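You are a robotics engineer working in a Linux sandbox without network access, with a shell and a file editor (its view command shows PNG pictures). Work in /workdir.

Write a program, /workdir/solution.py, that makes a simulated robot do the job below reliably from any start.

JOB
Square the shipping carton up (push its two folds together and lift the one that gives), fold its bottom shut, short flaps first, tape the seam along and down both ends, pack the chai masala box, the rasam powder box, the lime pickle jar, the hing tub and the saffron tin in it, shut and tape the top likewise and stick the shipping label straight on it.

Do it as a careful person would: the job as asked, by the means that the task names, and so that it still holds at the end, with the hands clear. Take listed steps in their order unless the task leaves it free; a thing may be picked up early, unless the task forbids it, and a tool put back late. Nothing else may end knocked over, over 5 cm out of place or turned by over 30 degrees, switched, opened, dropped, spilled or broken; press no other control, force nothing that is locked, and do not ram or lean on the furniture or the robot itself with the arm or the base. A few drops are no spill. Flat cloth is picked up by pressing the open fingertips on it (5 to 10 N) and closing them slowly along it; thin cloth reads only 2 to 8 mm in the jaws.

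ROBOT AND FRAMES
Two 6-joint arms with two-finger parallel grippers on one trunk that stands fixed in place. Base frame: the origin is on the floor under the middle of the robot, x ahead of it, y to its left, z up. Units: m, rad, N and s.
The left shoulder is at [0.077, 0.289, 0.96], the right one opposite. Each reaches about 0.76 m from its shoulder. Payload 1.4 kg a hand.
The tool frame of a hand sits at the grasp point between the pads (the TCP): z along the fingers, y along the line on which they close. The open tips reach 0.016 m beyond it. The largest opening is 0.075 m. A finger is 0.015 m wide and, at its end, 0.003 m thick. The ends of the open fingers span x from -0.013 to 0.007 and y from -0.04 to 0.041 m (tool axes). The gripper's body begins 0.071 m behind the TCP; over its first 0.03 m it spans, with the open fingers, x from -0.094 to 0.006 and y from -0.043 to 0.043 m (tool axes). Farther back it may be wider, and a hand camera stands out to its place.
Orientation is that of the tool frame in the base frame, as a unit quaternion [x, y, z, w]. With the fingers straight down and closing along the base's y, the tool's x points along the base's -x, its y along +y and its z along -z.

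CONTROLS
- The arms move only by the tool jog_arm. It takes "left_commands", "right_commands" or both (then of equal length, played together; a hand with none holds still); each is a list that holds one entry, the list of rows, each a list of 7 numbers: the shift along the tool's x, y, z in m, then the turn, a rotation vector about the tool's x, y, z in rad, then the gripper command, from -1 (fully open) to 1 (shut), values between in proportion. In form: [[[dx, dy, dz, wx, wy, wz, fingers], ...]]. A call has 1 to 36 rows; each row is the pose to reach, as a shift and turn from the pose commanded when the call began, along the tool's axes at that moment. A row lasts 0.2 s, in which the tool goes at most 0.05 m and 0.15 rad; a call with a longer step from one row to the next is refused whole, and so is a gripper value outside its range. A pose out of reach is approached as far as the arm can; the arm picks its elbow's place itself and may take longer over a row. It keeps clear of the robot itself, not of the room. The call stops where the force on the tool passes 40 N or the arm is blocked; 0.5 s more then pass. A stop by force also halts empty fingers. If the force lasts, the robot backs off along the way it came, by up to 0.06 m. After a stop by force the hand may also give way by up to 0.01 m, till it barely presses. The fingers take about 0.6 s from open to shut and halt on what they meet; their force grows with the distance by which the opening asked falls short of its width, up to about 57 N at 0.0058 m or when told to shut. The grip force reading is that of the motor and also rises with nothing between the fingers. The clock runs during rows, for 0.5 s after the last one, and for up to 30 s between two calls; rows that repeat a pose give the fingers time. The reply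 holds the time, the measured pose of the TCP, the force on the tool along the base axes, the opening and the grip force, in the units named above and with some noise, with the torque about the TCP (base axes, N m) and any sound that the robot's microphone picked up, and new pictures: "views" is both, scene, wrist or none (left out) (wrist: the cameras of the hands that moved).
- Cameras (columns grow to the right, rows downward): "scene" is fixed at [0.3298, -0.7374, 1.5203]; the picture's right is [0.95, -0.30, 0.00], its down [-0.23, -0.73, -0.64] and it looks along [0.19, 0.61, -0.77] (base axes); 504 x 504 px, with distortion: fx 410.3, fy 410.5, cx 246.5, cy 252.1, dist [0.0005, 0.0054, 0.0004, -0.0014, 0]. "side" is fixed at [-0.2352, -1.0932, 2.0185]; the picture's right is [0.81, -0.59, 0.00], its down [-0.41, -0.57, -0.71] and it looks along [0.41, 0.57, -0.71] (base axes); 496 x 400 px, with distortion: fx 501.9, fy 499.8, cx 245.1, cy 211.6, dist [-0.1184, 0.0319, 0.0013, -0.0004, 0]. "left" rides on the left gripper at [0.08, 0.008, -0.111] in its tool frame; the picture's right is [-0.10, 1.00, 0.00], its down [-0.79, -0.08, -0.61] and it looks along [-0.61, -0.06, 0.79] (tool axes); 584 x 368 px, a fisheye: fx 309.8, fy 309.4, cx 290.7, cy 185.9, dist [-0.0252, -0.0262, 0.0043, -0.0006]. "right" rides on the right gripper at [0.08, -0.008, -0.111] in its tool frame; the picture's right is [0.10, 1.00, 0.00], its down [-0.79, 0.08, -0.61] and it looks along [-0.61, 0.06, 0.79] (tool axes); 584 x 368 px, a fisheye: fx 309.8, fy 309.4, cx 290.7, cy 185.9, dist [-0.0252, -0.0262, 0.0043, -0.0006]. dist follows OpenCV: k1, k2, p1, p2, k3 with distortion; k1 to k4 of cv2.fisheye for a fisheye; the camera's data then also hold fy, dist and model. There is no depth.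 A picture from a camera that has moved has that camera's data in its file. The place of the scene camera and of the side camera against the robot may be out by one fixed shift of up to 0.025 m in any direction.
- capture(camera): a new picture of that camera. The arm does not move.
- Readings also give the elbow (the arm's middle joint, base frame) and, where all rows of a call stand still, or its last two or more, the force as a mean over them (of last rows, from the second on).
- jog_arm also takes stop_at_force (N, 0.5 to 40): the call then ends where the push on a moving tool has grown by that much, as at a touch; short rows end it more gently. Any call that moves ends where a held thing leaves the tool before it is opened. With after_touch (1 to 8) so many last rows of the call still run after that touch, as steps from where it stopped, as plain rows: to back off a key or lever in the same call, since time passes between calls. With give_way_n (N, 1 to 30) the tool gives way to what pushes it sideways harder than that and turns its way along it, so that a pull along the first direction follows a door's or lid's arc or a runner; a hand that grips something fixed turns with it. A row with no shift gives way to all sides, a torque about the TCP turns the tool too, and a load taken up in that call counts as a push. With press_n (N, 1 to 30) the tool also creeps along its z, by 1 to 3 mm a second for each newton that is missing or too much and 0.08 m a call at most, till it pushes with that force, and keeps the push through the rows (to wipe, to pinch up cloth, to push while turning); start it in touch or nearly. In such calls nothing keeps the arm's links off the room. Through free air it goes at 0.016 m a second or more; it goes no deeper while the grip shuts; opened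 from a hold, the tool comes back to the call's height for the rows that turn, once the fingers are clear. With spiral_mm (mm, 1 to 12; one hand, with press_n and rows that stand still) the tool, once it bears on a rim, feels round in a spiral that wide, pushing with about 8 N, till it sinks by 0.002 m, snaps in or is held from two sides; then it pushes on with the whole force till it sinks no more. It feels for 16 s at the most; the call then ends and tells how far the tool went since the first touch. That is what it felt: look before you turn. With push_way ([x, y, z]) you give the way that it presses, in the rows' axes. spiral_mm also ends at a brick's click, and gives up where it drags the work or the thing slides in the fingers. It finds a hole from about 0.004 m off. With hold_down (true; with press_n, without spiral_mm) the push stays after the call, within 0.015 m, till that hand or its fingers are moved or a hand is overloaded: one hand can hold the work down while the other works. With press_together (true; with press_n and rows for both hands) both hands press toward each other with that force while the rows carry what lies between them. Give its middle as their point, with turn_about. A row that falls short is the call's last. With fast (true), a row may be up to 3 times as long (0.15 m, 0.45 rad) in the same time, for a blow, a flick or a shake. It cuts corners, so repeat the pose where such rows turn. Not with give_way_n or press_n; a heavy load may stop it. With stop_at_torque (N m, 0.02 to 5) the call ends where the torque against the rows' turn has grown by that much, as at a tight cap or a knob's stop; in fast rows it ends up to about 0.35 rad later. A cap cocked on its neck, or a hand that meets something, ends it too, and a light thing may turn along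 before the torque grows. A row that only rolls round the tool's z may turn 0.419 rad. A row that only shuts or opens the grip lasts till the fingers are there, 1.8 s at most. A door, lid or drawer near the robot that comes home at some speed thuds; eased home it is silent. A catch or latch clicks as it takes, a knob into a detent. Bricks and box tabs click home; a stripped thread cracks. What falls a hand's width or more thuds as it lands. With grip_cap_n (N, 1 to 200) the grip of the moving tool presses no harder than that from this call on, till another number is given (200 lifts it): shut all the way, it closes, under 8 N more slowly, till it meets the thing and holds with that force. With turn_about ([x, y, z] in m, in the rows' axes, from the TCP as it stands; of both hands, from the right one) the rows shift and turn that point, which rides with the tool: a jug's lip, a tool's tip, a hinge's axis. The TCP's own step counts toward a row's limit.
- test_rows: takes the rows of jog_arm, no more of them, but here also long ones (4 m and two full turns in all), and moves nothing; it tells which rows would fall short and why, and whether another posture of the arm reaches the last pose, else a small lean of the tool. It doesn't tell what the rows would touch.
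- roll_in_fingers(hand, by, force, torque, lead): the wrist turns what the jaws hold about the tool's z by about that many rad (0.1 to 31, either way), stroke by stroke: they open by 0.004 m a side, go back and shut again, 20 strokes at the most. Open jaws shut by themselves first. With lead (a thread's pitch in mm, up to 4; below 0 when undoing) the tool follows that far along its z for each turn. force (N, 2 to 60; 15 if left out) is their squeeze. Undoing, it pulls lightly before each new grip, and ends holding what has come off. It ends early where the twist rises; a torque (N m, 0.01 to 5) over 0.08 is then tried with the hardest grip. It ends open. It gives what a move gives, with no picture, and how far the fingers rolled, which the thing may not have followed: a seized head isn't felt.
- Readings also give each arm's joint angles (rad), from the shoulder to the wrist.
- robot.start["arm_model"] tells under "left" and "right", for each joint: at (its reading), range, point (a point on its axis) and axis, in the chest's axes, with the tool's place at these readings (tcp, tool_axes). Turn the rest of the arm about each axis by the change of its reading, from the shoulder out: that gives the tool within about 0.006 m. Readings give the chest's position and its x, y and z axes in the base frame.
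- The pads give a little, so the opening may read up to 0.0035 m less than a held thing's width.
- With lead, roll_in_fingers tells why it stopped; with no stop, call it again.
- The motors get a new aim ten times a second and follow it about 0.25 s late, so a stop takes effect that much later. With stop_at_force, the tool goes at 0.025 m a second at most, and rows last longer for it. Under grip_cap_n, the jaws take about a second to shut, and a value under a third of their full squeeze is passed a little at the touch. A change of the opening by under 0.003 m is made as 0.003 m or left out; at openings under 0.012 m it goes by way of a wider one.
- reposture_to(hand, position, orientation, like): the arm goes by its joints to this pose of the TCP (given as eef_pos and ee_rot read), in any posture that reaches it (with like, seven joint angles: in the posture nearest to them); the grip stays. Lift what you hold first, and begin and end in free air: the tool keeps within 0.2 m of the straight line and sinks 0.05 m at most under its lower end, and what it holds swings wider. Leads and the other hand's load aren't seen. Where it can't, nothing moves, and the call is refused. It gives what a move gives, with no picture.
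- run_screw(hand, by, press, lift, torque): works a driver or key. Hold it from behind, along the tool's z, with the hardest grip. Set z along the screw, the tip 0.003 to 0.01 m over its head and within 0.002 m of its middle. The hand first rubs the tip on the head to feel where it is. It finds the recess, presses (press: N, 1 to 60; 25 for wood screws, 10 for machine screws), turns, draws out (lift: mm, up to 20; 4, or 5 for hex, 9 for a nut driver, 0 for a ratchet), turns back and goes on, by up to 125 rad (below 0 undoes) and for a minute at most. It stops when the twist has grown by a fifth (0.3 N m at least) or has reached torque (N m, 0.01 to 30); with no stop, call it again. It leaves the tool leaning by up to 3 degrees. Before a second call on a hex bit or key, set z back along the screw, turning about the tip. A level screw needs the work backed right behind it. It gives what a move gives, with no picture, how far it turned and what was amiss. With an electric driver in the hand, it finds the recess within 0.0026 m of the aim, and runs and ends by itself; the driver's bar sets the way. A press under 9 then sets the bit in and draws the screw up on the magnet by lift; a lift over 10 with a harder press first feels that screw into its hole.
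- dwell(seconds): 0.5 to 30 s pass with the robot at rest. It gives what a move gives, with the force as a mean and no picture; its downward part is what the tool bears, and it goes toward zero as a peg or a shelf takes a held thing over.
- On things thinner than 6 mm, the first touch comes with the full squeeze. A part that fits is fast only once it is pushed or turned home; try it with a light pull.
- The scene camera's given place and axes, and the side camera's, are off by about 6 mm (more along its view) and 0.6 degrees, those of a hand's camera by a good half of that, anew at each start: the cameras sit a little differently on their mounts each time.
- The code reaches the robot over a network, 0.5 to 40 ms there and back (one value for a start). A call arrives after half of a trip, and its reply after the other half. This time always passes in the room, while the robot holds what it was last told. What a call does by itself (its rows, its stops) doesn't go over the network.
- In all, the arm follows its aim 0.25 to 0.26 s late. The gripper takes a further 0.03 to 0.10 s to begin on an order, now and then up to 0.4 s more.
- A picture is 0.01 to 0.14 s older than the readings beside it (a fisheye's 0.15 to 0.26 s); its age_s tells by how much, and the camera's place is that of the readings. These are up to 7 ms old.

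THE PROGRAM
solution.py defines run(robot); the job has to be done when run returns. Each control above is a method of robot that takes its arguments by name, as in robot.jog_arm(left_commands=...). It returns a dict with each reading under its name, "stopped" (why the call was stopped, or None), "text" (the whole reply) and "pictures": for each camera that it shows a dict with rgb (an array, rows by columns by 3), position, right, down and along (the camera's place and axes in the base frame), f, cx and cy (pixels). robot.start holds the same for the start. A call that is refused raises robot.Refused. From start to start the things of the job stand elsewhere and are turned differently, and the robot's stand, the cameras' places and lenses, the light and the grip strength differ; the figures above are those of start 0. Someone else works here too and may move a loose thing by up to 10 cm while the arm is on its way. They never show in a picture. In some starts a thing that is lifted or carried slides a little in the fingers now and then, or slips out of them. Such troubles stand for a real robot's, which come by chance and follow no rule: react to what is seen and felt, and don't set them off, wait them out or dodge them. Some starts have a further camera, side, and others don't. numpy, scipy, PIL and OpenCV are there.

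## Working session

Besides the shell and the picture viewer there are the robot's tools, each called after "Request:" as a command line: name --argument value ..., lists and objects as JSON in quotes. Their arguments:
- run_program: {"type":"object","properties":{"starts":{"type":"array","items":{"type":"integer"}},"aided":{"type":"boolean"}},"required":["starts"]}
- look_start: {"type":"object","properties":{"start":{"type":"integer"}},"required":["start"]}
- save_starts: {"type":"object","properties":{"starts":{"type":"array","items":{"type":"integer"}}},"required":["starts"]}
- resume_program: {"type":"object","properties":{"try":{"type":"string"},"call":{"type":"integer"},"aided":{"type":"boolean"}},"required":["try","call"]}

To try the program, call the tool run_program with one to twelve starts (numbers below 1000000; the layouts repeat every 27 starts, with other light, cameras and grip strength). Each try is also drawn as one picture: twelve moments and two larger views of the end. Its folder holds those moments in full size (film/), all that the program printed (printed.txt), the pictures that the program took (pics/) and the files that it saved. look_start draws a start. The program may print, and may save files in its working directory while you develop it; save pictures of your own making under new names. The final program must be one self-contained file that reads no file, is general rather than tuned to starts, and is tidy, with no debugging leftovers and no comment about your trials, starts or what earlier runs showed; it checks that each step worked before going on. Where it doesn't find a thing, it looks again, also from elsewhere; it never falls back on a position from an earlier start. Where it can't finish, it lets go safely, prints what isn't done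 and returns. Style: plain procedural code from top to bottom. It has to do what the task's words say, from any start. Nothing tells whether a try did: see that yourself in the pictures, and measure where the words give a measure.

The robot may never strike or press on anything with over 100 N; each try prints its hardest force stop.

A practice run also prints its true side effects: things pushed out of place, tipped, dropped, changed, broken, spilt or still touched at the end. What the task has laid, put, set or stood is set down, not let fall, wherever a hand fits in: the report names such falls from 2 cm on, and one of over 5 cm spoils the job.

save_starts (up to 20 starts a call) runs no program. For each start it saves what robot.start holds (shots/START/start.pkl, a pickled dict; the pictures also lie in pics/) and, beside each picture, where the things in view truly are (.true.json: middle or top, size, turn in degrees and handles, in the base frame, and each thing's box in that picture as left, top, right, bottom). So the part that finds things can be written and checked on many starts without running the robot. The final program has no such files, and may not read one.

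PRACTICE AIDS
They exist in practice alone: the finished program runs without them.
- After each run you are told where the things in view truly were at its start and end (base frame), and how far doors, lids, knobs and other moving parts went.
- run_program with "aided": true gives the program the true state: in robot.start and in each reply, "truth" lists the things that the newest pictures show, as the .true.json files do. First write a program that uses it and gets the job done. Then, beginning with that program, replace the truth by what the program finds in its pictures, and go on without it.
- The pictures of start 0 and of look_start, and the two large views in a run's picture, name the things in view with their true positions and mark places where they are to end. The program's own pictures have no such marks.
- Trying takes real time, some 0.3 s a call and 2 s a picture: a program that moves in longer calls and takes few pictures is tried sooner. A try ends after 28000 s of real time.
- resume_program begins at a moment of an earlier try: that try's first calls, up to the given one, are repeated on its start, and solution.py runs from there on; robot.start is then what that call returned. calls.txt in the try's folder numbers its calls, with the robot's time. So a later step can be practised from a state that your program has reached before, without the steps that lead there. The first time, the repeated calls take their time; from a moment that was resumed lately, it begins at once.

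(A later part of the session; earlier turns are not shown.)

```bash
cd /workdir && wc -l src/*.py && cat src/head.txt && cat src/job.py
```

```text
    55 src/calib.py
   129 src/carton.py
   223 src/erect.py
   145 src/fold.py
   134 src/geo.py
   211 src/handling.py
    89 src/harness.py
    70 src/job.py
   270 src/motion.py
   121 src/pack.py
    63 src/scene.py
   162 src/seal.py
   127 src/space.py
   191 src/things.py
   218 src/vision.py
  2208 total
"""Sets up, packs, tapes and labels a shipping carton."""
from pack import *


def work_zone(work):
    """The room that the standing carton and the left hand need round a place."""
    c = V(*work, TABLE + 2 * RIM)
    poses = [clamp_pose('left', V(work[0] + dx, work[1], TABLE + z), 0.0, turn, 0.03) for dx, z, turn in ((-0.012, 0.1, 0), (0.02, 0.085, 85))]
    poses += [end_pose((c, deg(turn)), 0, 0.03) for turn in (0, 25, 50)]
    return room_for(poses, np.array([spot((c, deg(turn)), v, u, -0.07) for turn in (-5, 10, 25, 40, 56) for v in np.linspace(-0.085, 0.085, 5) for u in np.linspace(-0.12, 0.12, 7)]))


def choose_places():
    """Where the carton is opened and where it is worked on, clear of the label feeder, and where the gun waits."""
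    def clear(zone, enough):
        return min(enough, gaps(zone[:, :3], zone[:, 3], [G.blocks['feeder'], G.blocks['label']]).min())

    def rack_ease(x):
        return min(gun_ease(x, WORK_GRASP), gun_ease(x, gun_grasp(15, False)), x[1] - G.table[2] - 0.08, G.bench[1] - 0.335 - x[1])
    benches = [V(max(x, G.table[0] + 0.115), y) for y in np.arange(-0.2, -0.281, -0.02) for x in (0.47, 0.445, 0.42)]
    G.bench = max(benches, key=lambda place: clear(opening(V(*place, 0))[1], 0.025))
    works = [V(max(x, G.table[0] + 0.105), y) for y in np.arange(-0.14, -0.181, -0.01) for x in (0.44, 0.425, 0.41)]
    G.work = max(works, key=lambda place: clear(work_zone(place), 0.005))
    log('   clear', clear(opening(V(*G.bench, 0))[1], 1), clear(work_zone(G.work), 1))  # dev
    G.rack = max((V(x, y, deg(turn)) for y in (-0.61, -0.63, -0.59, -0.65) for x in (0.46, 0.43) for turn in (30, 25)), key=rack_ease)
    log('   places', G.bench, G.work, G.rack, np.round(G.table, 3))  # dev


def prepare():
    """Calibrates, looks round, and clears the gun and the goods out of the way."""
    G.flat = calibrate()
    G.blocks['carton'] = block((*G.flat[:2], TABLE + 0.007), G.flat[2], (0.272, 0.41, 0.014))
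    survey()
    choose_places()
    G.home = move_gun(G.rack)
    clear_away(work_zone(G.work))


def shut_bottom():
    crease_short()
    fold_short()
    fold_far()
    fold_near()


def tape_bottom():
    seal(56)
    turn_box(G.work, 0.0)
    lay_gun(G.rack)


def shut_top():
    see_box(*HANDS)
    fold_short()
    fold_far()
    fold_near()


def tape_top():
    seal(48)
    lay_gun(G.rack)


def tidy():
    move_gun(G.home)
    travel(LOOKOUT, grip=-1.0)


STEPS = [('clearing the table', prepare), ('squaring the carton up', square_up), ('standing it up', stand_up), ('folding its bottom shut', shut_bottom),
         ('taping the bottom', tape_bottom), ('turning it over', flip), ('packing', pack), ('folding its top shut', shut_top),
         ('taping the top', tape_top), ('sticking the label on', stick_label), ('putting the tape gun back', tidy)]
```

```bash
cd /workdir && cat src/geo.py src/motion.py
```

```text
import math
import numpy as np
import cv2
from scipy.spatial.transform import Rotation as Rot

np.set_printoptions(precision=4, suppress=True, linewidth=160)
X, Y, Z = np.eye(3)
deg = math.radians


def V(*a):
    return np.array(a, float)


def unit(v):
    v = np.asarray(v, float)
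    return v / np.linalg.norm(v)


def turned(v):
    return cv2.Rodrigues(np.asarray(v, float))[0]


def rot(axis, angle):
    return turned(unit(axis) * angle)


def rotvec(R):
    return Rot.from_matrix(R).as_rotvec()


def frame(z, y=None, x=None):
    z = unit(z)
    if y is None:
        y = np.cross(z, x)
    y = unit(y - z * (z @ y))
    return np.column_stack([np.cross(y, z), y, z])


DOWN = frame(-Z, Y)
LIM = np.array([[-2.583, 3.019], [-1.535, 2.059], [0.035, 3.054], [-1.535, 1.535], [0.035, 3.106], [-2.059, 2.059]])


def ik(hand, p, R):
    s = 1.0 if hand == 'right' else -1.0
    w = p + R @ V(-0.044, 0, -0.1663) - V(0.06, -0.3 * s, 0.96)
    a = math.atan2(w[1], w[0])
    L = rot(Z, -a) @ R
    yaw = math.asin(max(-1, min(1, L[1, 2])))
    pitch = math.atan2(-L[2, 2], L[0, 2])
    if pitch < -math.pi / 2:
        pitch += 2 * math.pi
    M = (rot(Y, pitch) @ rot(Z, yaw)).T @ L
    roll = math.atan2(M[2, 1], M[1, 1])
    r = math.hypot(w[0], w[1]) - 0.02 - 0.074 * math.cos(pitch)
    h = w[2] + 0.074 * math.sin(pitch)
    l1, l2, d = 0.264, 0.25224, math.hypot(r, h)
    c = (d * d - l1 * l1 - l2 * l2) / (2 * l1 * l2)
    e = math.acos(max(-1, min(1, c)))
    q2 = math.atan2(r, h) - math.atan2(l2 * math.sin(e), l1 + l2 * math.cos(e))
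    q3 = e + 0.24017
    q4 = pitch - q2 - (q3 - math.pi / 2)
    q = V(s * a, q2, q3, q4, math.pi / 2 - s * yaw, s * roll)
    margin = min((q - LIM[:, 0]).min(), (LIM[:, 1] - q).min(), e if c < 1 else (l1 + l2 - d) * 10)
    return q, margin


def fk(hand, q, jac=False):
    s = 1.0 if hand == 'right' else -1.0
    p, R = V(0.06, -0.3 * s, 0.96), np.eye(3)
    pts, axes = [], []
    for off, ax, a in ((V(0, 0, 0), s * Z, q[0]), (V(0.02, 0, 0), Y, q[1]), (V(0, 0, 0.264), Y, q[2] - math.pi / 2),
                       (V(0.245, 0, 0.06), Y, q[3]), (V(0.074, 0, 0), -s * Z, q[4] - math.pi / 2), (V(0, 0, 0), s * X, q[5])):
        p = p + R @ off
        pts.append(p)
        axes.append(R @ ax)
        R = R @ rot(ax, a)
    p, R = p + R @ V(0.1663, 0, -0.044), R @ np.column_stack([-Z, Y, X])
    if jac:
        return p, R, np.hstack([np.cross(axes, p - np.array(pts)), axes]).T, pts
    return p, R




def cam_of(pic):
    """Camera record: place, axes (columns right, down, along) and lens."""
    A = np.column_stack([pic['right'], pic['down'], pic['along']]).astype(float)
    u, _, vt = np.linalg.svd(A)
    return dict(p=np.array(pic['position'], float), R=u @ vt, f=V(pic['f'], pic.get('fy', pic['f'])), c=V(pic['cx'], pic['cy']),
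                k=np.array(pic.get('dist', [0] * 5), float), fish=pic.get('model') == 'fisheye', rgb=pic.get('rgb'))


def project(cam, P):
    Q = (np.asarray(P, float) - cam['p']) @ cam['R']
    k = cam['k']
    if cam['fish']:
        r = np.hypot(Q[..., 0], Q[..., 1]) + 1e-12
        t = np.arctan2(r, Q[..., 2])
        u = np.minimum(t, 1.45) ** 2
        xy = Q[..., :2] * (t * (1 + u * (k[0] + u * (k[1] + u * (k[2] + u * k[3])))) / r)[..., None]
    else:
        w = np.maximum(Q[..., 2], 1e-3)
        x, y = Q[..., 0] / w, Q[..., 1] / w
        u = np.minimum(x * x + y * y, 1.5)
        g = 1 + u * (k[0] + u * (k[1] + u * k[4]))
        xy = np.stack([x * g + 2 * k[2] * x * y + k[3] * (u + 2 * x * x), y * g + k[2] * (u + 2 * y * y) + 2 * k[3] * x * y], -1)
    return xy * cam['f'] + cam['c']


def rays(cam, px):
    xy = (np.asarray(px, float) - cam['c']) / cam['f']
    k = cam['k']
    if cam['fish']:
        r = np.hypot(xy[..., 0], xy[..., 1]) + 1e-12
        t = r.copy()
        for _ in range(8):
            u = np.minimum(t, 1.45) ** 2
            t = r / (1 + u * (k[0] + u * (k[1] + u * (k[2] + u * k[3]))))
        d = np.concatenate([xy * (np.sin(t) / r)[..., None], np.cos(t)[..., None]], -1)
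    else:
        x, y = xy[..., 0], xy[..., 1]
        for _ in range(8):
            u = x * x + y * y
            g = 1 + u * (k[0] + u * (k[1] + u * k[4]))
            x, y = (xy[..., 0] - 2 * k[2] * x * y - k[3] * (u + 2 * x * x)) / g, (xy[..., 1] - k[2] * (u + 2 * y * y) - 2 * k[3] * x * y) / g
        d = np.stack([x, y, np.ones_like(x)], -1)
        d /= np.linalg.norm(d, axis=-1, keepdims=True)
    return d @ cam['R'].T


def on_plane(cam, px, z):
    d = rays(cam, px)
    return cam['p'] + d * ((z - cam['p'][2]) / d[..., 2])[..., None]
from geo import *
import re
from types import SimpleNamespace

HANDS = ('left', 'right')
SIDE = {'left': 1.0, 'right': -1.0}
SLACK = V(0.0063, 0.004, 0.009, 0.014, 0.015, 0.017)
SLACK_BY_LOAD = V(0, 0.019, 0.006, 0.009, 0.018, 0)
STIFF = V(80, 80, 80, 10, 10, 10)
BACKLASH = V(0.003, 0.0015, 0.0005, 0.0015, 0.003, 0.004)
# One arm's unknowns: joint offsets (6), sag (4), shift and turn of its root (6), shift and turn of its camera (6).
ARM_MEAN = np.r_[np.zeros(6), 0.008, 0.0, 0.012, 0.012, np.zeros(12)]
ARM_SPREAD = np.r_[0.012, 0.015, 0.02, 0.04, 0.04, 0.03, 0.008, 0.015, 0.01, 0.01, [0.008] * 3, [0.01] * 3, [0.003] * 3, [0.007] * 3]


G = SimpleNamespace()


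class Trouble(Exception):
    """A step that could not be done."""


def log(*a):  # dev
    G.__dict__.get('say', print)(*a)  # dev


def begin(robot):
    G.robot, G.r, G.heard = robot, robot.start, ''
    G.cmd, G.q, G.way, G.bias, G.grip, G.arm, G.load, G.mount, G.push, G.point, G.held, G.empty = ({} for _ in range(12))
    G.fixed, G.cast, G.level, G.blocks, G.at = ({} for _ in range(5))
    G.box, G.carried, G.needed = SimpleNamespace(flaps={}), None, np.zeros((0, 4))
    for h in HANDS:
        G.arm[h], G.load[h], G.grip[h], G.way[h] = ARM_MEAN.copy(), None, -1.0, np.zeros(6)
        G.point[h], G.held[h] = Z * 0.016, np.zeros((0, 4))
        cam, (p, R) = cam_of(G.r['pictures'][h]), read_pose(h)
        G.mount[h] = (R.T @ (cam['p'] - p), R.T @ cam['R'])
        resync(h)


def read_pose(h):
    return np.array(G.r[h + '_eef_pos'], float), Rot.from_quat(G.r[h + '_ee_rot']).as_matrix()


def weight(h, q):
    """Rough torques of the arm's own weight on its joints."""
    p, R, J, _ = fk(h, q, True)
    F = -Z * 11.8
    t = J.T @ np.r_[F, np.cross(R @ V(-0.04, 0, -0.12), F)]
    upper, fore = 0.264 * math.sin(q[1]), 0.176 * math.sin(q[1] + q[2] - 0.24)
    return V(0, (t[1] + 19.1 * upper + 12.8 * fore) / 8, (t[2] + 12.8 * fore) / 4, t[3], t[4], 0)


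def unseen(h, q, way, arm):
    """What the joints truly stand beyond their readings: offsets, sag and backlash."""
    return arm[:6] + np.r_[0, arm[6:10], 0] * weight(h, q) - BACKLASH * way


def root(h):
    return V(0.06, 0.3 if h == 'left' else -0.3, 0.96)


def place_of(h, q, arm=None):
    arm = G.arm[h] if arm is None else arm
    p, R = fk(h, q)
    B = turned(arm[13:16])
    return root(h) + B @ (p - root(h)) + arm[10:13], B @ R


def solve(h, p, R):
    B = turned(G.arm[h][13:16])
    return ik(h, root(h) + B.T @ (p - G.arm[h][10:13] - root(h)), B.T @ R)


def reach(h, p, R):
    """Joints for a pose; where the elbow or the wrist would be at its end, the hand leans outward about its working point."""
    point, axis = p + R @ G.point[h], rot(Z, deg(heading(h, p))) @ Y
    for tilt in range(21):
        B = rot(axis, -deg(tilt)) @ R
        q = solve(h, point - B @ G.point[h], B)[0]
        if q[2] > 0.5 and q[3] < LIM[3, 1] - 0.1:
            break
    G.eased = tilt  # dev
    if tilt > 8 and 'say' in vars(G) and time.time() - vars(G).get('told', 0) > 0.5: G.told = time.time(); log('   !! eased', h, tilt, p.round(3))  # dev
    return q


def joints(h):
    q = ik(h, *read_pose(h))[0]
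    return q + unseen(h, q, G.way[h], G.arm[h])


def pose(h):
    return place_of(h, joints(h))


def aim(h):
    return place_of(h, G.q[h])


def resync(h):
    G.cmd[h], G.q[h], G.way[h], G.bias[h], G.push[h] = read_pose(h), joints(h), np.zeros(6), np.zeros(6), np.zeros(3)


def anchor(h):
    """Makes the robot's commanded pose known again: it becomes the measured one."""
    G.r = G.robot.reposture_to(hand=h, position=G.r[h + '_eef_pos'], orientation=G.r[h + '_ee_rot'], like=G.r[h + '_joint angles'])
    resync(h)


def eye(h, p, R, arm=None):
    """Place and axes of a hand's camera when the tool stands at p, R."""
    arm = G.arm[h] if arm is None else arm
    return p + R @ (G.mount[h][0] + arm[16:19]), R @ turned(arm[19:22]) @ G.mount[h][1]


def view(name):
    """The newest picture of a camera, with its calibrated place."""
    cam = cam_of(G.r['pictures'][name])
    if name in HANDS:
        cam['p'], cam['R'] = eye(name, *pose(name))
        cam['q'], cam['way'] = ik(name, *read_pose(name))[0], G.way[name]
    elif name in G.fixed:
        cam['p'], cam['R'] = G.fixed[name]
    cam['name'] = name
    return cam


def lead(h, q, way, push):
    """How far the joints' aims must lead to overcome friction, to bear the load and to push with the fingertips."""
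    p, R, J, _ = fk(h, q, True)
    wrench = np.r_[push, np.cross(R @ G.point[h], push)]
    if G.load[h]:
        F = Z * G.load[h][0] * 9.81
        wrench += np.r_[F, np.cross(R @ G.load[h][1], F)]
    torque, own = J.T @ wrench, weight(h, q)
    borne = np.abs(own - torque / V(1, 8, 4, 1, 1, 1))
    return torque / STIFF + (SLACK + SLACK_BY_LOAD * borne) * way - V(0, 0.001, 0.001, 0.002, 0, 0) - V(0, 0.003, 0, 0, 0.01, 0) * own


def between(a, b, t):
    return a[0] + (b[0] - a[0]) * t, a[1] @ turned(rotvec(a[1].T @ b[1]) * t)


def span(a, b, step, turn):
    return max(1, math.ceil(np.linalg.norm(b[0] - a[0]) / step - 1e-6), math.ceil(np.linalg.norm(rotvec(a[1].T @ b[1])) / turn - 1e-6))


def go(ways, step=0.035, turn=0.12, **kw):
    """ways: {hand: [(p, R[, grip[, push]]), ...]}; the hands pass their way points together."""
    last = {h: (*aim(h), G.grip[h], G.push[h]) for h in ways}
    track = {h: [] for h in ways}
    for i in range(max(len(w) for w in ways.values())):
        nxt = {}
        for h, w in ways.items():
            e = w[min(i, len(w) - 1)]
            nxt[h] = (*e, *last[h][len(e):])
        n = max(span(last[h], nxt[h], step, turn) for h in ways)
        for h in ways:
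            for k in range(1, n + 1):
                q = reach(h, *between(last[h], nxt[h], k / n))
                track[h].append((q, nxt[h][2], last[h][3] + (nxt[h][3] - last[h][3]) * k / n))
        last = nxt
    return drive(track, **kw)


def drive(track, again=2, **kw):
    """Plays tracks of (joints, grip[, push]), with the aims led by the joints' friction and the sag under load.

    A hard touch stops the robot although the force does not last; the rest of the track is then played again."""
    track = {h: [(*e, G.push[h])[:3] for e in entries] for h, entries in track.items()}
    steps, index, prev = [], [], dict(G.cmd)
    way, q0 = dict(G.way), dict(G.q)
    for i in range(len(next(iter(track.values())))):
        now = {}
        for h in track:
            q, g, F = track[h][i]
            way[h] = np.clip(way[h] + (q - q0[h]) / 0.004, -1, 1)
            G.bias[h] = G.bias[h] * np.exp(-np.abs(q - q0[h]) / 0.12 - np.abs(q - q0[h]).max() / 0.5)
            q0[h] = q
            qc = q - unseen(h, q, way[h], G.arm[h]) + G.bias[h] + lead(h, q, way[h], F)
            qc = np.clip(qc, LIM[:, 0] + V(0.01, 0.01, 0.26, 0.01, 0.03, 0.01), LIM[:, 1] - V(0.01, 0.01, 0.01, 0.01, 0.03, 0.01))
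            now[h] = (fk(h, qc), g, q, way[h], F)
        n = max(span(prev[h], now[h][0], 0.048, 0.145) for h in track)
        steps += [{h: (between(prev[h], now[h][0], k / n), *now[h][1:]) for h in track} for k in range(1, n + 1)]
        index += [i] * n
        prev = {h: now[h][0] for h in track}
    for i in range(0, len(steps), 36):
        part, args = steps[i:i + 36], {}
        for h in track:
            p0, R0 = G.cmd[h]
            args[h + '_commands'] = [[[*map(float, R0.T @ (s[h][0][0] - p0)), *map(float, rotvec(R0.T @ s[h][0][1])), float(s[h][1])] for s in part]]
        G.r = G.robot.jog_arm(**args, **kw)
        G.heard += G.r['text']
        ended = re.search(r'(?:stopped in|out of reach[^:]*:) row (\d+)', G.r['text'])
        row = min(len(part), int(ended[1])) - 1 if ended else len(part) - 1
        for h in track:
            G.cmd[h], G.grip[h], G.q[h], G.way[h], G.push[h] = part[row][h]
        if G.r['stopped']:
            why, holding = G.r['text'], {h: [(G.q[h], G.grip[h], G.push[h])] * 2 for h in HANDS if h not in track and G.push[h].any()}
            for h in HANDS:
                resync(h)
            if holding:
                drive(holding, 0)
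            return again > 0 and 'passed its limit' in why and drive({h: track[h][index[i + row]:] + track[h][-1:] for h in track}, again - 1, **kw)
        if ended:
            for h in re.findall(r'(left|right) hand out of reach', G.r['text']):
                anchor(h)
            return False
    return True


def together(steps, **kw):
    """Both hands go through steps of {hand: way point}."""
    return go({h: [s[h] for s in steps] for h in HANDS}, **kw)


def settle(*hands, tries=2, tol=0.002):
    """Nudges the joints until the readings agree with the aims."""
    for _ in range(tries):
        track = {}
        for h in hands:
            e = G.q[h] - joints(h)
            a, b = aim(h), pose(h)
            if np.linalg.norm(a[0] - b[0]) < tol and np.abs(e).max() < 0.012:
                continue
            big = np.abs(e) > V(0.0015, 0.0015, 0.002, 0.003, 0.004, 0.008)
            same = big & (np.sign(e) == np.sign(G.way[h]))
            G.bias[h] = np.clip(G.bias[h] + np.where(same, e, 0.5 * e * big), -0.05, 0.05)
            G.way[h] = np.where(big & ~same, np.sign(e), G.way[h])
            track[h] = [(G.q[h], G.grip[h])] * 2
        if not track:
            break
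        drive(track)


def fingers(h, g, **kw):
    return drive({h: [(G.q[h], g)] * 2}, **kw)


def fingertip(h):
    p, R = pose(h)
    return p + R @ G.point[h]


def lag(h):
    return pose(h)[0] - aim(h)[0]


def dwell(t):
    G.r = G.robot.dwell(seconds=t)


def lean(heading, tilt, roll=0.0):
    """Tool axes: fingers tilted from straight down toward a heading, then rolled (degrees)."""
    return rot(Z, deg(heading)) @ rot(Y, -deg(tilt)) @ DOWN @ rot(Z, deg(roll))


def heading(h, p):
    return math.degrees(math.atan2(p[1] - (0.3 if h == 'left' else -0.3), p[0] - 0.06))


def tip(p, R, *g):
    return (np.asarray(p, float) - R[:, 2] * 0.016, R, *g)


def swing(goals, grip=None, rate=0.11, hold=0, **kw):
    """Goes by the joints to {hand: (p, R)}."""
    end = {h: reach(h, *g[:2]) for h, g in goals.items()}
    n = 1 + int(max(np.abs(end[h] - G.q[h]).max() for h in end) / rate)
    return drive({h: [(G.q[h] + (end[h] - G.q[h]) * min(1, i / n), G.grip[h] if grip is None else grip) for i in range(1, n + hold + 1)] for h in end}, **kw)
```

```bash
cd /workdir && cat src/fold.py src/harness.py
```

```text
from erect import *

# The edge of the hand's body that is farthest from the fingers' axis, in the tool's frame.
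BAR = V(-0.094, 0, -0.071)


def spot(box, v, u, z):
    """A point by the middle of a carton's rim: v across, u along it to the left, z up."""
    return box[0] + rot(Z, box[1]) @ V(v, u, z)


def flap_pose(box, name, tilt, off, bend, ahead=0.0, grip=1.0, down=0.0, skew=0.0, deep=0.055):
    """Fingers astride an upper flap, off from its middle toward the hand; the flap is bent inward, and the hand by some degrees more."""
    hinge, n, _ = sides(*box, skew)[name]
    axis = np.cross(n, Z)
    way = axis * np.sign(axis @ rot(Z, box[1]) @ (X if name in HANDS else -Y))
    R = rot(axis, deg(bend + ahead)) @ lean(math.degrees(math.atan2(way[1], way[0])), tilt)
    return (*tip(hinge - way * off + rot(axis, deg(bend)) @ Z * deep, R), grip, -Z * down)


def pinch_flap(h, name, tilt, off, ahead=0.0, wide=-0.6, free=()):
    """Takes an upper flap between the fingers; returns the carton's place."""
    for _ in range(3):
        box, bend = (G.box.c, G.box.psi), G.box.flaps[name]

        def at(share, grip, **kw):
            return flap_pose(box, name, tilt, off, bend, ahead * share, grip, skew=G.box.skew, **kw)
        travel({h: at(1, wide, deep=0.115)}, grip=wide)
        go({h: [at(1, wide), at(0.7, 0.2), at(0.3, 0.7), at(0, 1.0), at(0, 1.0)]}, step=0.012, turn=0.08)
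        if G.r[h + '_grasp_force'] < 30:
            fingers(h, 0.7)
            fingers(h, 1.0)
        log('   pinch', name, G.r[h + '_width'], G.r[h + '_grasp_force'], (lag(h) * 1000).round())  # dev
        if pinched(h) and G.r[h + '_width'] < 0.006:
            return box
        go({h: [at(0, wide), at(1, wide, deep=0.115)]}, step=0.015)
        see_box(h, free=(*free, name))
    raise Trouble(f'the {name} flap could not be taken')


def crease_short():
    """Bends the short flaps of the loose tube one by one; held down by them, it is pulled square and to its place."""
    for name, ahead, tilt in (('right', 0, 28), ('left', 15, 30)):
        c, _ = pinch_flap('right', name, tilt, 0.0, ahead, -1.0, ('skew',))
        box, skew = (V(*G.work, c[2]), 0.0), G.box.skew

        def at(bend, ahead, share, **kw):
            return flap_pose(box, name, tilt, 0.0, bend, ahead, skew=skew * share, **kw)
        go({'right': [at(0, 0, 1, down=-1), at(0, 0, 1, down=3), at(5, 10, 0.8, down=5), at(20, 14, 0.4, down=6), at(35, 14, 0, down=6), at(45, 14, 0, down=6),
                      at(25, 0, 0, down=1), at(22, 0, 0, grip=0.0), at(22, 0, 0, grip=0.0, deep=0.125)]}, step=0.01, turn=0.08)
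        set_box(c=box[0], psi=0.0, skew=0.0, **{name: 25})
        see_box(*HANDS, free=('skew', name))


def short_pose(h, box, bend, torque=0.0, gap=0.0):
    """Shut fingertips that push a short flap inward."""
    A, s, a = rot(Z, box[1]), SIDE[h], deg(bend)
    n, up = V(0, s * math.cos(a), math.sin(a)), V(0, -s * math.sin(a), math.cos(a))
    R = A @ (lean(-90, 42) @ rot(X, deg(-22)) if h == 'left' else rot(Y, deg(-4)) @ lean(90, 42, 180))
    return (*tip(spot(box, *(V(0, s * LONG / 2, -CARD) + up * 0.06 + n * (0.006 + gap))), R), 1.0, -A @ n * torque / 0.06)


def bar_pose(box, up, u, v, tilt, down=0.0):
    """The right hand upside down, so that the edge of its body bears on flaps like a bar; at a tilt of 47 the fingertips are as low."""
    R = rot(Z, box[1]) @ rot(Y, deg(-2)) @ lean(90, tilt, 180)
    return spot(box, v, u, up) - R @ BAR, R, 1.0, -Z * down


def fold_short():
    """Folds both short flaps at once; in the end the right hand lies across them."""
    box, first = (G.box.c, G.box.psi), min(G.box.flaps[h] for h in HANDS)

    def at(*a, **kw):
        return {h: short_pose(h, box, *a, **kw) for h in HANDS}
    torque = 0.25 if first < 15 else 0.15
    travel(at(first, gap=0.04), grip=1.0)
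    together([at(first), at(first + 7, torque * 0.6), at(first + 17, torque), at(first + 30, torque), *(at(bend, 0.17) for bend in (60, 75, 90, 102) if bend > first + 30)], step=0.012)
    log('   short', *((lag(h) * 1000).round() for h in HANDS))  # dev
    go({'right': [bar_pose(box, 0.022, -0.175, 0, 40, 2), bar_pose(box, 0.022, -0.13, -0.026, 40, 2), bar_pose(box, 0.012, -0.066, -0.026, 44, 3)]}, step=0.012)
    G.point['right'] = (BAR + G.point['right']) / 2
    go({'right': [bar_pose(box, -0.005, -0.064, -0.026, 47, 4)] * 2}, step=0.008)
    go({'left': [at(80, 0.05)['left'], at(60, gap=0.02)['left']]}, step=0.015)
    log('   bridge', (lag('right') * 1000).round())  # dev
    set_box(left=90, right=90)
    see_box('left')


def hold_pose(box, up, down=0.0, v=0.0):
    """The left hand's open fingertips, one on each long flap."""
    return (*tip(spot(box, v, 0.085, up), rot(Z, box[1]) @ lean(-90, 54)), -1.0, -Z * down)


def leave_flap():
    p, R = aim('left')
    go({'left': [(p, R, 0.65, 0 * Z), (p, R), (p, R), (p + rot(Z, G.box.psi) @ V(0, 0.06, 0.012), R)]}, step=0.012)


def fold_far():
    """Bends the far flap over the short ones, which it then keeps down, and lets the right hand press it flat."""
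    box = pinch_flap('left', 'far', 70, 0.09)

    def far(bend, ahead, down):
        return flap_pose(box, 'far', 70, 0.09, bend, ahead, down=down)

    def bar(up, v, down=0.0):
        return bar_pose(box, up, -0.09, v, 56, down)
    go({'left': [far(0, 0, 4), far(5, 6, 6), far(20, 8, 6), far(40, 5, 5)]}, step=0.01, turn=0.08)
    log('   far 40', (lag('left') * 1000).round())  # dev
    go({'right': [bar_pose(box, 0.03, -0.064, -0.026, 47), bar_pose(box, 0.085, -0.08, -0.026, 50)]}, step=0.012)
    G.point['right'] = BAR
    go({'left': [far(55, 2, 4), far(64, 0, 4)], 'right': [bar(0.08, 0), bar(0.068, 0.031)]}, step=0.01, turn=0.08)
    settle('right')
    go({'right': [bar(0.04, 0.031, 1), bar(0.032, 0.031, 3)]}, step=0.012)
    leave_flap()
    go({'right': [bar(0.012, 0.033, 4), bar(0.003, 0.036, 5), bar(0.003, 0.052, 5)]}, step=0.01)
    log('   far shut', (lag('right') * 1000).round())  # dev
    set_box(far=90)
    box = see_box('left')
    go({'right': [bar(0.003, 0.056, down) for down in (5, 5, 9, 13)]}, step=0.008)


def fold_near():
    """Creases the near flap and sweeps it flat; in the end the left hand holds both long flaps down."""
    box = pinch_flap('left', 'near', 78, 0.09)

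    def near(bend, ahead, down):
        return flap_pose(box, 'near', 78, 0.09, bend, ahead, down=down)

    def sweeping(bend, down):
        return hold_pose(box, 0.003 + 0.055 * math.cos(deg(bend)), down, 0.055 * math.sin(deg(bend)) - 0.05)
    go({'left': [near(5, 6, 3), near(20, 8, 4), near(50, 5, 4), near(64, 0, 4), near(40, 0, 0)]}, step=0.01, turn=0.08)
    leave_flap()
    set_box(near=35)
    travel({'left': hold_pose(box, 0.11, 0, -0.042)}, grip=-1.0)
    go({'left': [sweeping(*e) for e in ((10, 0), (30, 0), (45, 1), (60, 2), (75, 3), (90, 4), (90, 8), (90, 12))]}, step=0.01)
    log('   held', (lag('left') * 1000).round())  # dev
    p, R = aim('right')
    go({'right': [(p, R, 1.0, -Z * 5), (p + Z * 0.01, R, 1.0, 0 * Z), (p + Z * 0.08, R)]}, step=0.012)
    unload('right')
    set_box(near=90)
    see_box('right')
    if lag('left')[2] > 0.008:
        raise Trouble('the long flaps are not down')


import pickle, glob, time, os, traceback
def wrap(a,per=360): return (a+per/2)%per-per/2
class Spy:
    """Development harness: wraps the robot, logs to log.txt, keeps the truth apart from the program."""
    def __init__(s,robot,n=0):
        s.robot,s.n,s.T,s.seen,s.t,s.watch,s.fr,s.last=robot,n,{},{},0,False,None,''; s.loud=s.pics=False; s.Refused=robot.Refused; s.f=open('log.txt','a'); s.start=s.take(robot.start); s.k=n
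    def take(s,r):
        r=dict(r); t=r.pop('truth',None) or []
        for x in (t.get('things',t) if isinstance(t,dict) else t): s.T[x['name']]=x; s.seen[x['name']]=s.n
        s.t=r.get('t',s.t); return r
    def say(s,*a):
        s.f.write(f'[{s.n} {s.t:.0f}s] '+' '.join(f'{x:.4g}' if isinstance(x,float) else str(x) for x in a)+'\n'); s.f.flush()
    def __getattr__(s,name):
        fn=getattr(s.robot,name)
        def call(**kw):
            if s.pics and name=='jog_arm' and 'views' not in kw: kw['views']='scene'
            r=fn(**kw); s.n+=1
            r=s.take(r)
            known=('stops so far','t:','left_','right_','chest','left joints','right joints')
            extra=[l for l in r['text'].split('\n') if l.strip() and not l.startswith(known)] if name!='capture' else []
            if extra or r.get('stopped'): s.say('   >>',' | '.join(extra)[:100],*((r['left_force'],r['right_force']) if r.get('stopped') else ()))
            if s.watch and name=='jog_arm':
                st=s.state()
                if st!=s.last or s.loud: s.say('     ~',st,*((r['left_force'],r['right_force']) if s.loud else ()))
                s.last=st
            return r
        return call
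    def fresh(s,n,age=6): return s.T.get(n) if s.n-s.seen.get(n,-99)<=age else None
    def state(s,age=0):
        C='shipping carton'; out=[f"{n[16:].replace(' flap','').replace(' bottom','B').replace(' top','T').replace(' wall','W')}={t['now']:.0f}" for n,t in sorted(s.T.items()) if 'now' in t and s.fresh(n,age) and ('wall' in n and 'left' in n and abs(t['now']-90)>2.5 or 'flap' in n and abs(t['now'])>2.5 and abs(t['now']-90)>.6)]
        t=s.fresh(C,age)
        return ' '.join(out)+(f" {t['centre']} yaw {t['yaw']:.0f}"+(f" tilt {t['tilt']}" if t['tilt']!=90 else '') if t else '')
    def true_flat(s):
        b,l=s.T['shipping carton back wall'],s.T['shipping carton left wall']
        u=unit((V(*l['centre'])-V(*b['centre']))*V(1,1,0)); c=V(*b['centre'])+u*0.085
        return V(c[0],c[1],math.atan2(u[1],u[0])-math.pi/2)
    def framed(s,flat):
        try: s.fr=(s.true_flat(),V(*flat)); s.say('frame off',((s.fr[1]-s.fr[0])[:2]*1e3).round(),round(wrap(math.degrees(s.fr[1][2]-s.fr[0][2])),1))
        except KeyError: s.fr=(np.zeros(3),np.zeros(3))
    def to(s,p,yaw=0):
        tf,fl=s.fr; d=deg(wrap(math.degrees(fl[2]-tf[2])))
        return V(*(fl[:2]+(rot(Z,d)@V(p[0]-tf[0],p[1]-tf[1],0))[:2]),p[2] if len(p)>2 else 0),yaw+math.degrees(d)
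    def thing(s,name):
        t=s.fresh({'gun':'red tape gun','label':'shipping label'}.get(name,name),12)
        if not t: return
        p,y=s.to(t['centre'],t['yaw']); x=G.at[name]
        s.say('     err',name,((x[:2]-p[:2])*1e3).round(),'' if name in GOODS and GOODS[name][3] else round(wrap(math.degrees(x[2])-y-(90 if name=='label' else 0),360 if name in('gun','label') else 180)),'tilt',t['tilt'])
    def keep(s,kind,cams,**d):
        pickle.dump(dict(d,cams=[slim(c) for c in cams],cast=G.cast,level=G.level,T={k:v for k,v in s.T.items() if s.fresh(k)},fr=s.fr),open(f'd_{kind}_{s.n:03d}.pkl','wb'))
    def true_box(s):
        w={k:s.fresh('shipping carton'+k) for k in (' left wall',' right wall','',' back wall')}; P={k:s.to(t['centre'])[0] for k,t in w.items() if t}
        c=(P[' left wall']+P[' right wall'])/2 if ' left wall' in P and ' right wall' in P else (P['']+P[' back wall'])/2 if '' in P and ' back wall' in P else None
        t=w[''] or w[' back wall']
        return c,(wrap(s.to(t['centre'],t['yaw'])[1]+90,180) if t else None)
    def box(s,cams,best,free):
        n=best[0]; c,psi=s.true_box() if s.T else (None,None)
        s.say('   box',n['c'][:2].round(3),round(math.degrees(n['psi'])),*(f"{k}={math.degrees(n[k]) if k=='skew' else n[k]:.0f}" for k in free),f'{best[1]:.2f}/{best[2]:.2f}',
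              'err',c is not None and ((n['c']-c)[:2]*1e3).round(),psi is not None and round(math.degrees(n['psi'])-psi),'|',s.state(6).split(' [')[0])
        s.keep('box',cams,best=best,free=free)
    def lying(s,cams,x,pure,cover):
        c,_=s.true_box() if s.T else (None,None)
        s.say('   lying',x[:2].round(3),np.degrees(x[2:]).round(),f'{pure:.2f}/{cover:.2f}','err',c is not None and ((x[:2]-c[:2])*1e3).round(),'|',s.state(6)); s.keep('lying',cams,x=x)
    def flat(s,cams,x,pure,cover):
        try: t=s.true_flat(); p,y=s.to(t,math.degrees(t[2])); e=(((x-p)[:2]*1e3).round(),round(wrap(math.degrees(x[2])-y)))
        except KeyError: e=''
        s.say('   flat',x[:2].round(3),round(math.degrees(x[2])),f'{pure:.2f}/{cover:.2f}','err',*e)
    def gun(s,tag):
        if not s.T: return
        if not s.fresh('red tape gun',0): snap('scene')
        t=s.fresh('red tape gun',0)
        if not t: return
        p,R=pose('right'); Rg=R@G.grasp[1].T; o=p-Rg@G.grasp[0]; A=rot(Z,G.box.psi)
        s.say('     gun',tag,'true-model vuz',(A.T@(s.to(t['centre'])[0]-o)*1e3).round(),'tilt',t['tilt'],round(math.degrees(math.acos(Rg[2,2]))),'roller',(A.T@(fingertip('right')-G.box.c)*1e3).round())
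def slim(cam): return {k:v for k,v in cam.items() if k in('p','R','f','c','k','fish','rgb','name','arms')}
def ckpt(name):
    d={k:v for k,v in G.__dict__.items() if k not in('robot','say','spy')}; d['_spy']={k:getattr(G.spy,k) for k in ('n','T','seen','fr')}
    pickle.dump(d,open(f'ck_{name}.pkl','wb')); log('== ckpt',name,'call',G.spy.n,time.strftime('%H:%M:%S'),f'cpu {time.process_time():.0f}')
def devrun(robot,last=99,src=None,first=0,watch=(),pics=(),loud=False):
    spy=Spy(robot); spy.loud=loud
    if src:
        d=pickle.load(open(glob.glob(f'/workdir/runs/{src}/ck_{first}.pkl')[0],'rb')); spy.__dict__.update(d.pop('_spy')); G.__dict__.update(d); G.robot=spy
    else: begin(spy)
    G.say,G.spy=spy.say,spy
    try:
        for i,(name,step) in enumerate(STEPS):
            if first<=i<=last:
                log('==',i,name); spy.watch=i in watch; spy.pics=i in pics; step(); ckpt(i+1)
    except Trouble as e: log('TROUBLE',e)
    except Exception: log('CRASH',traceback.format_exc())
```

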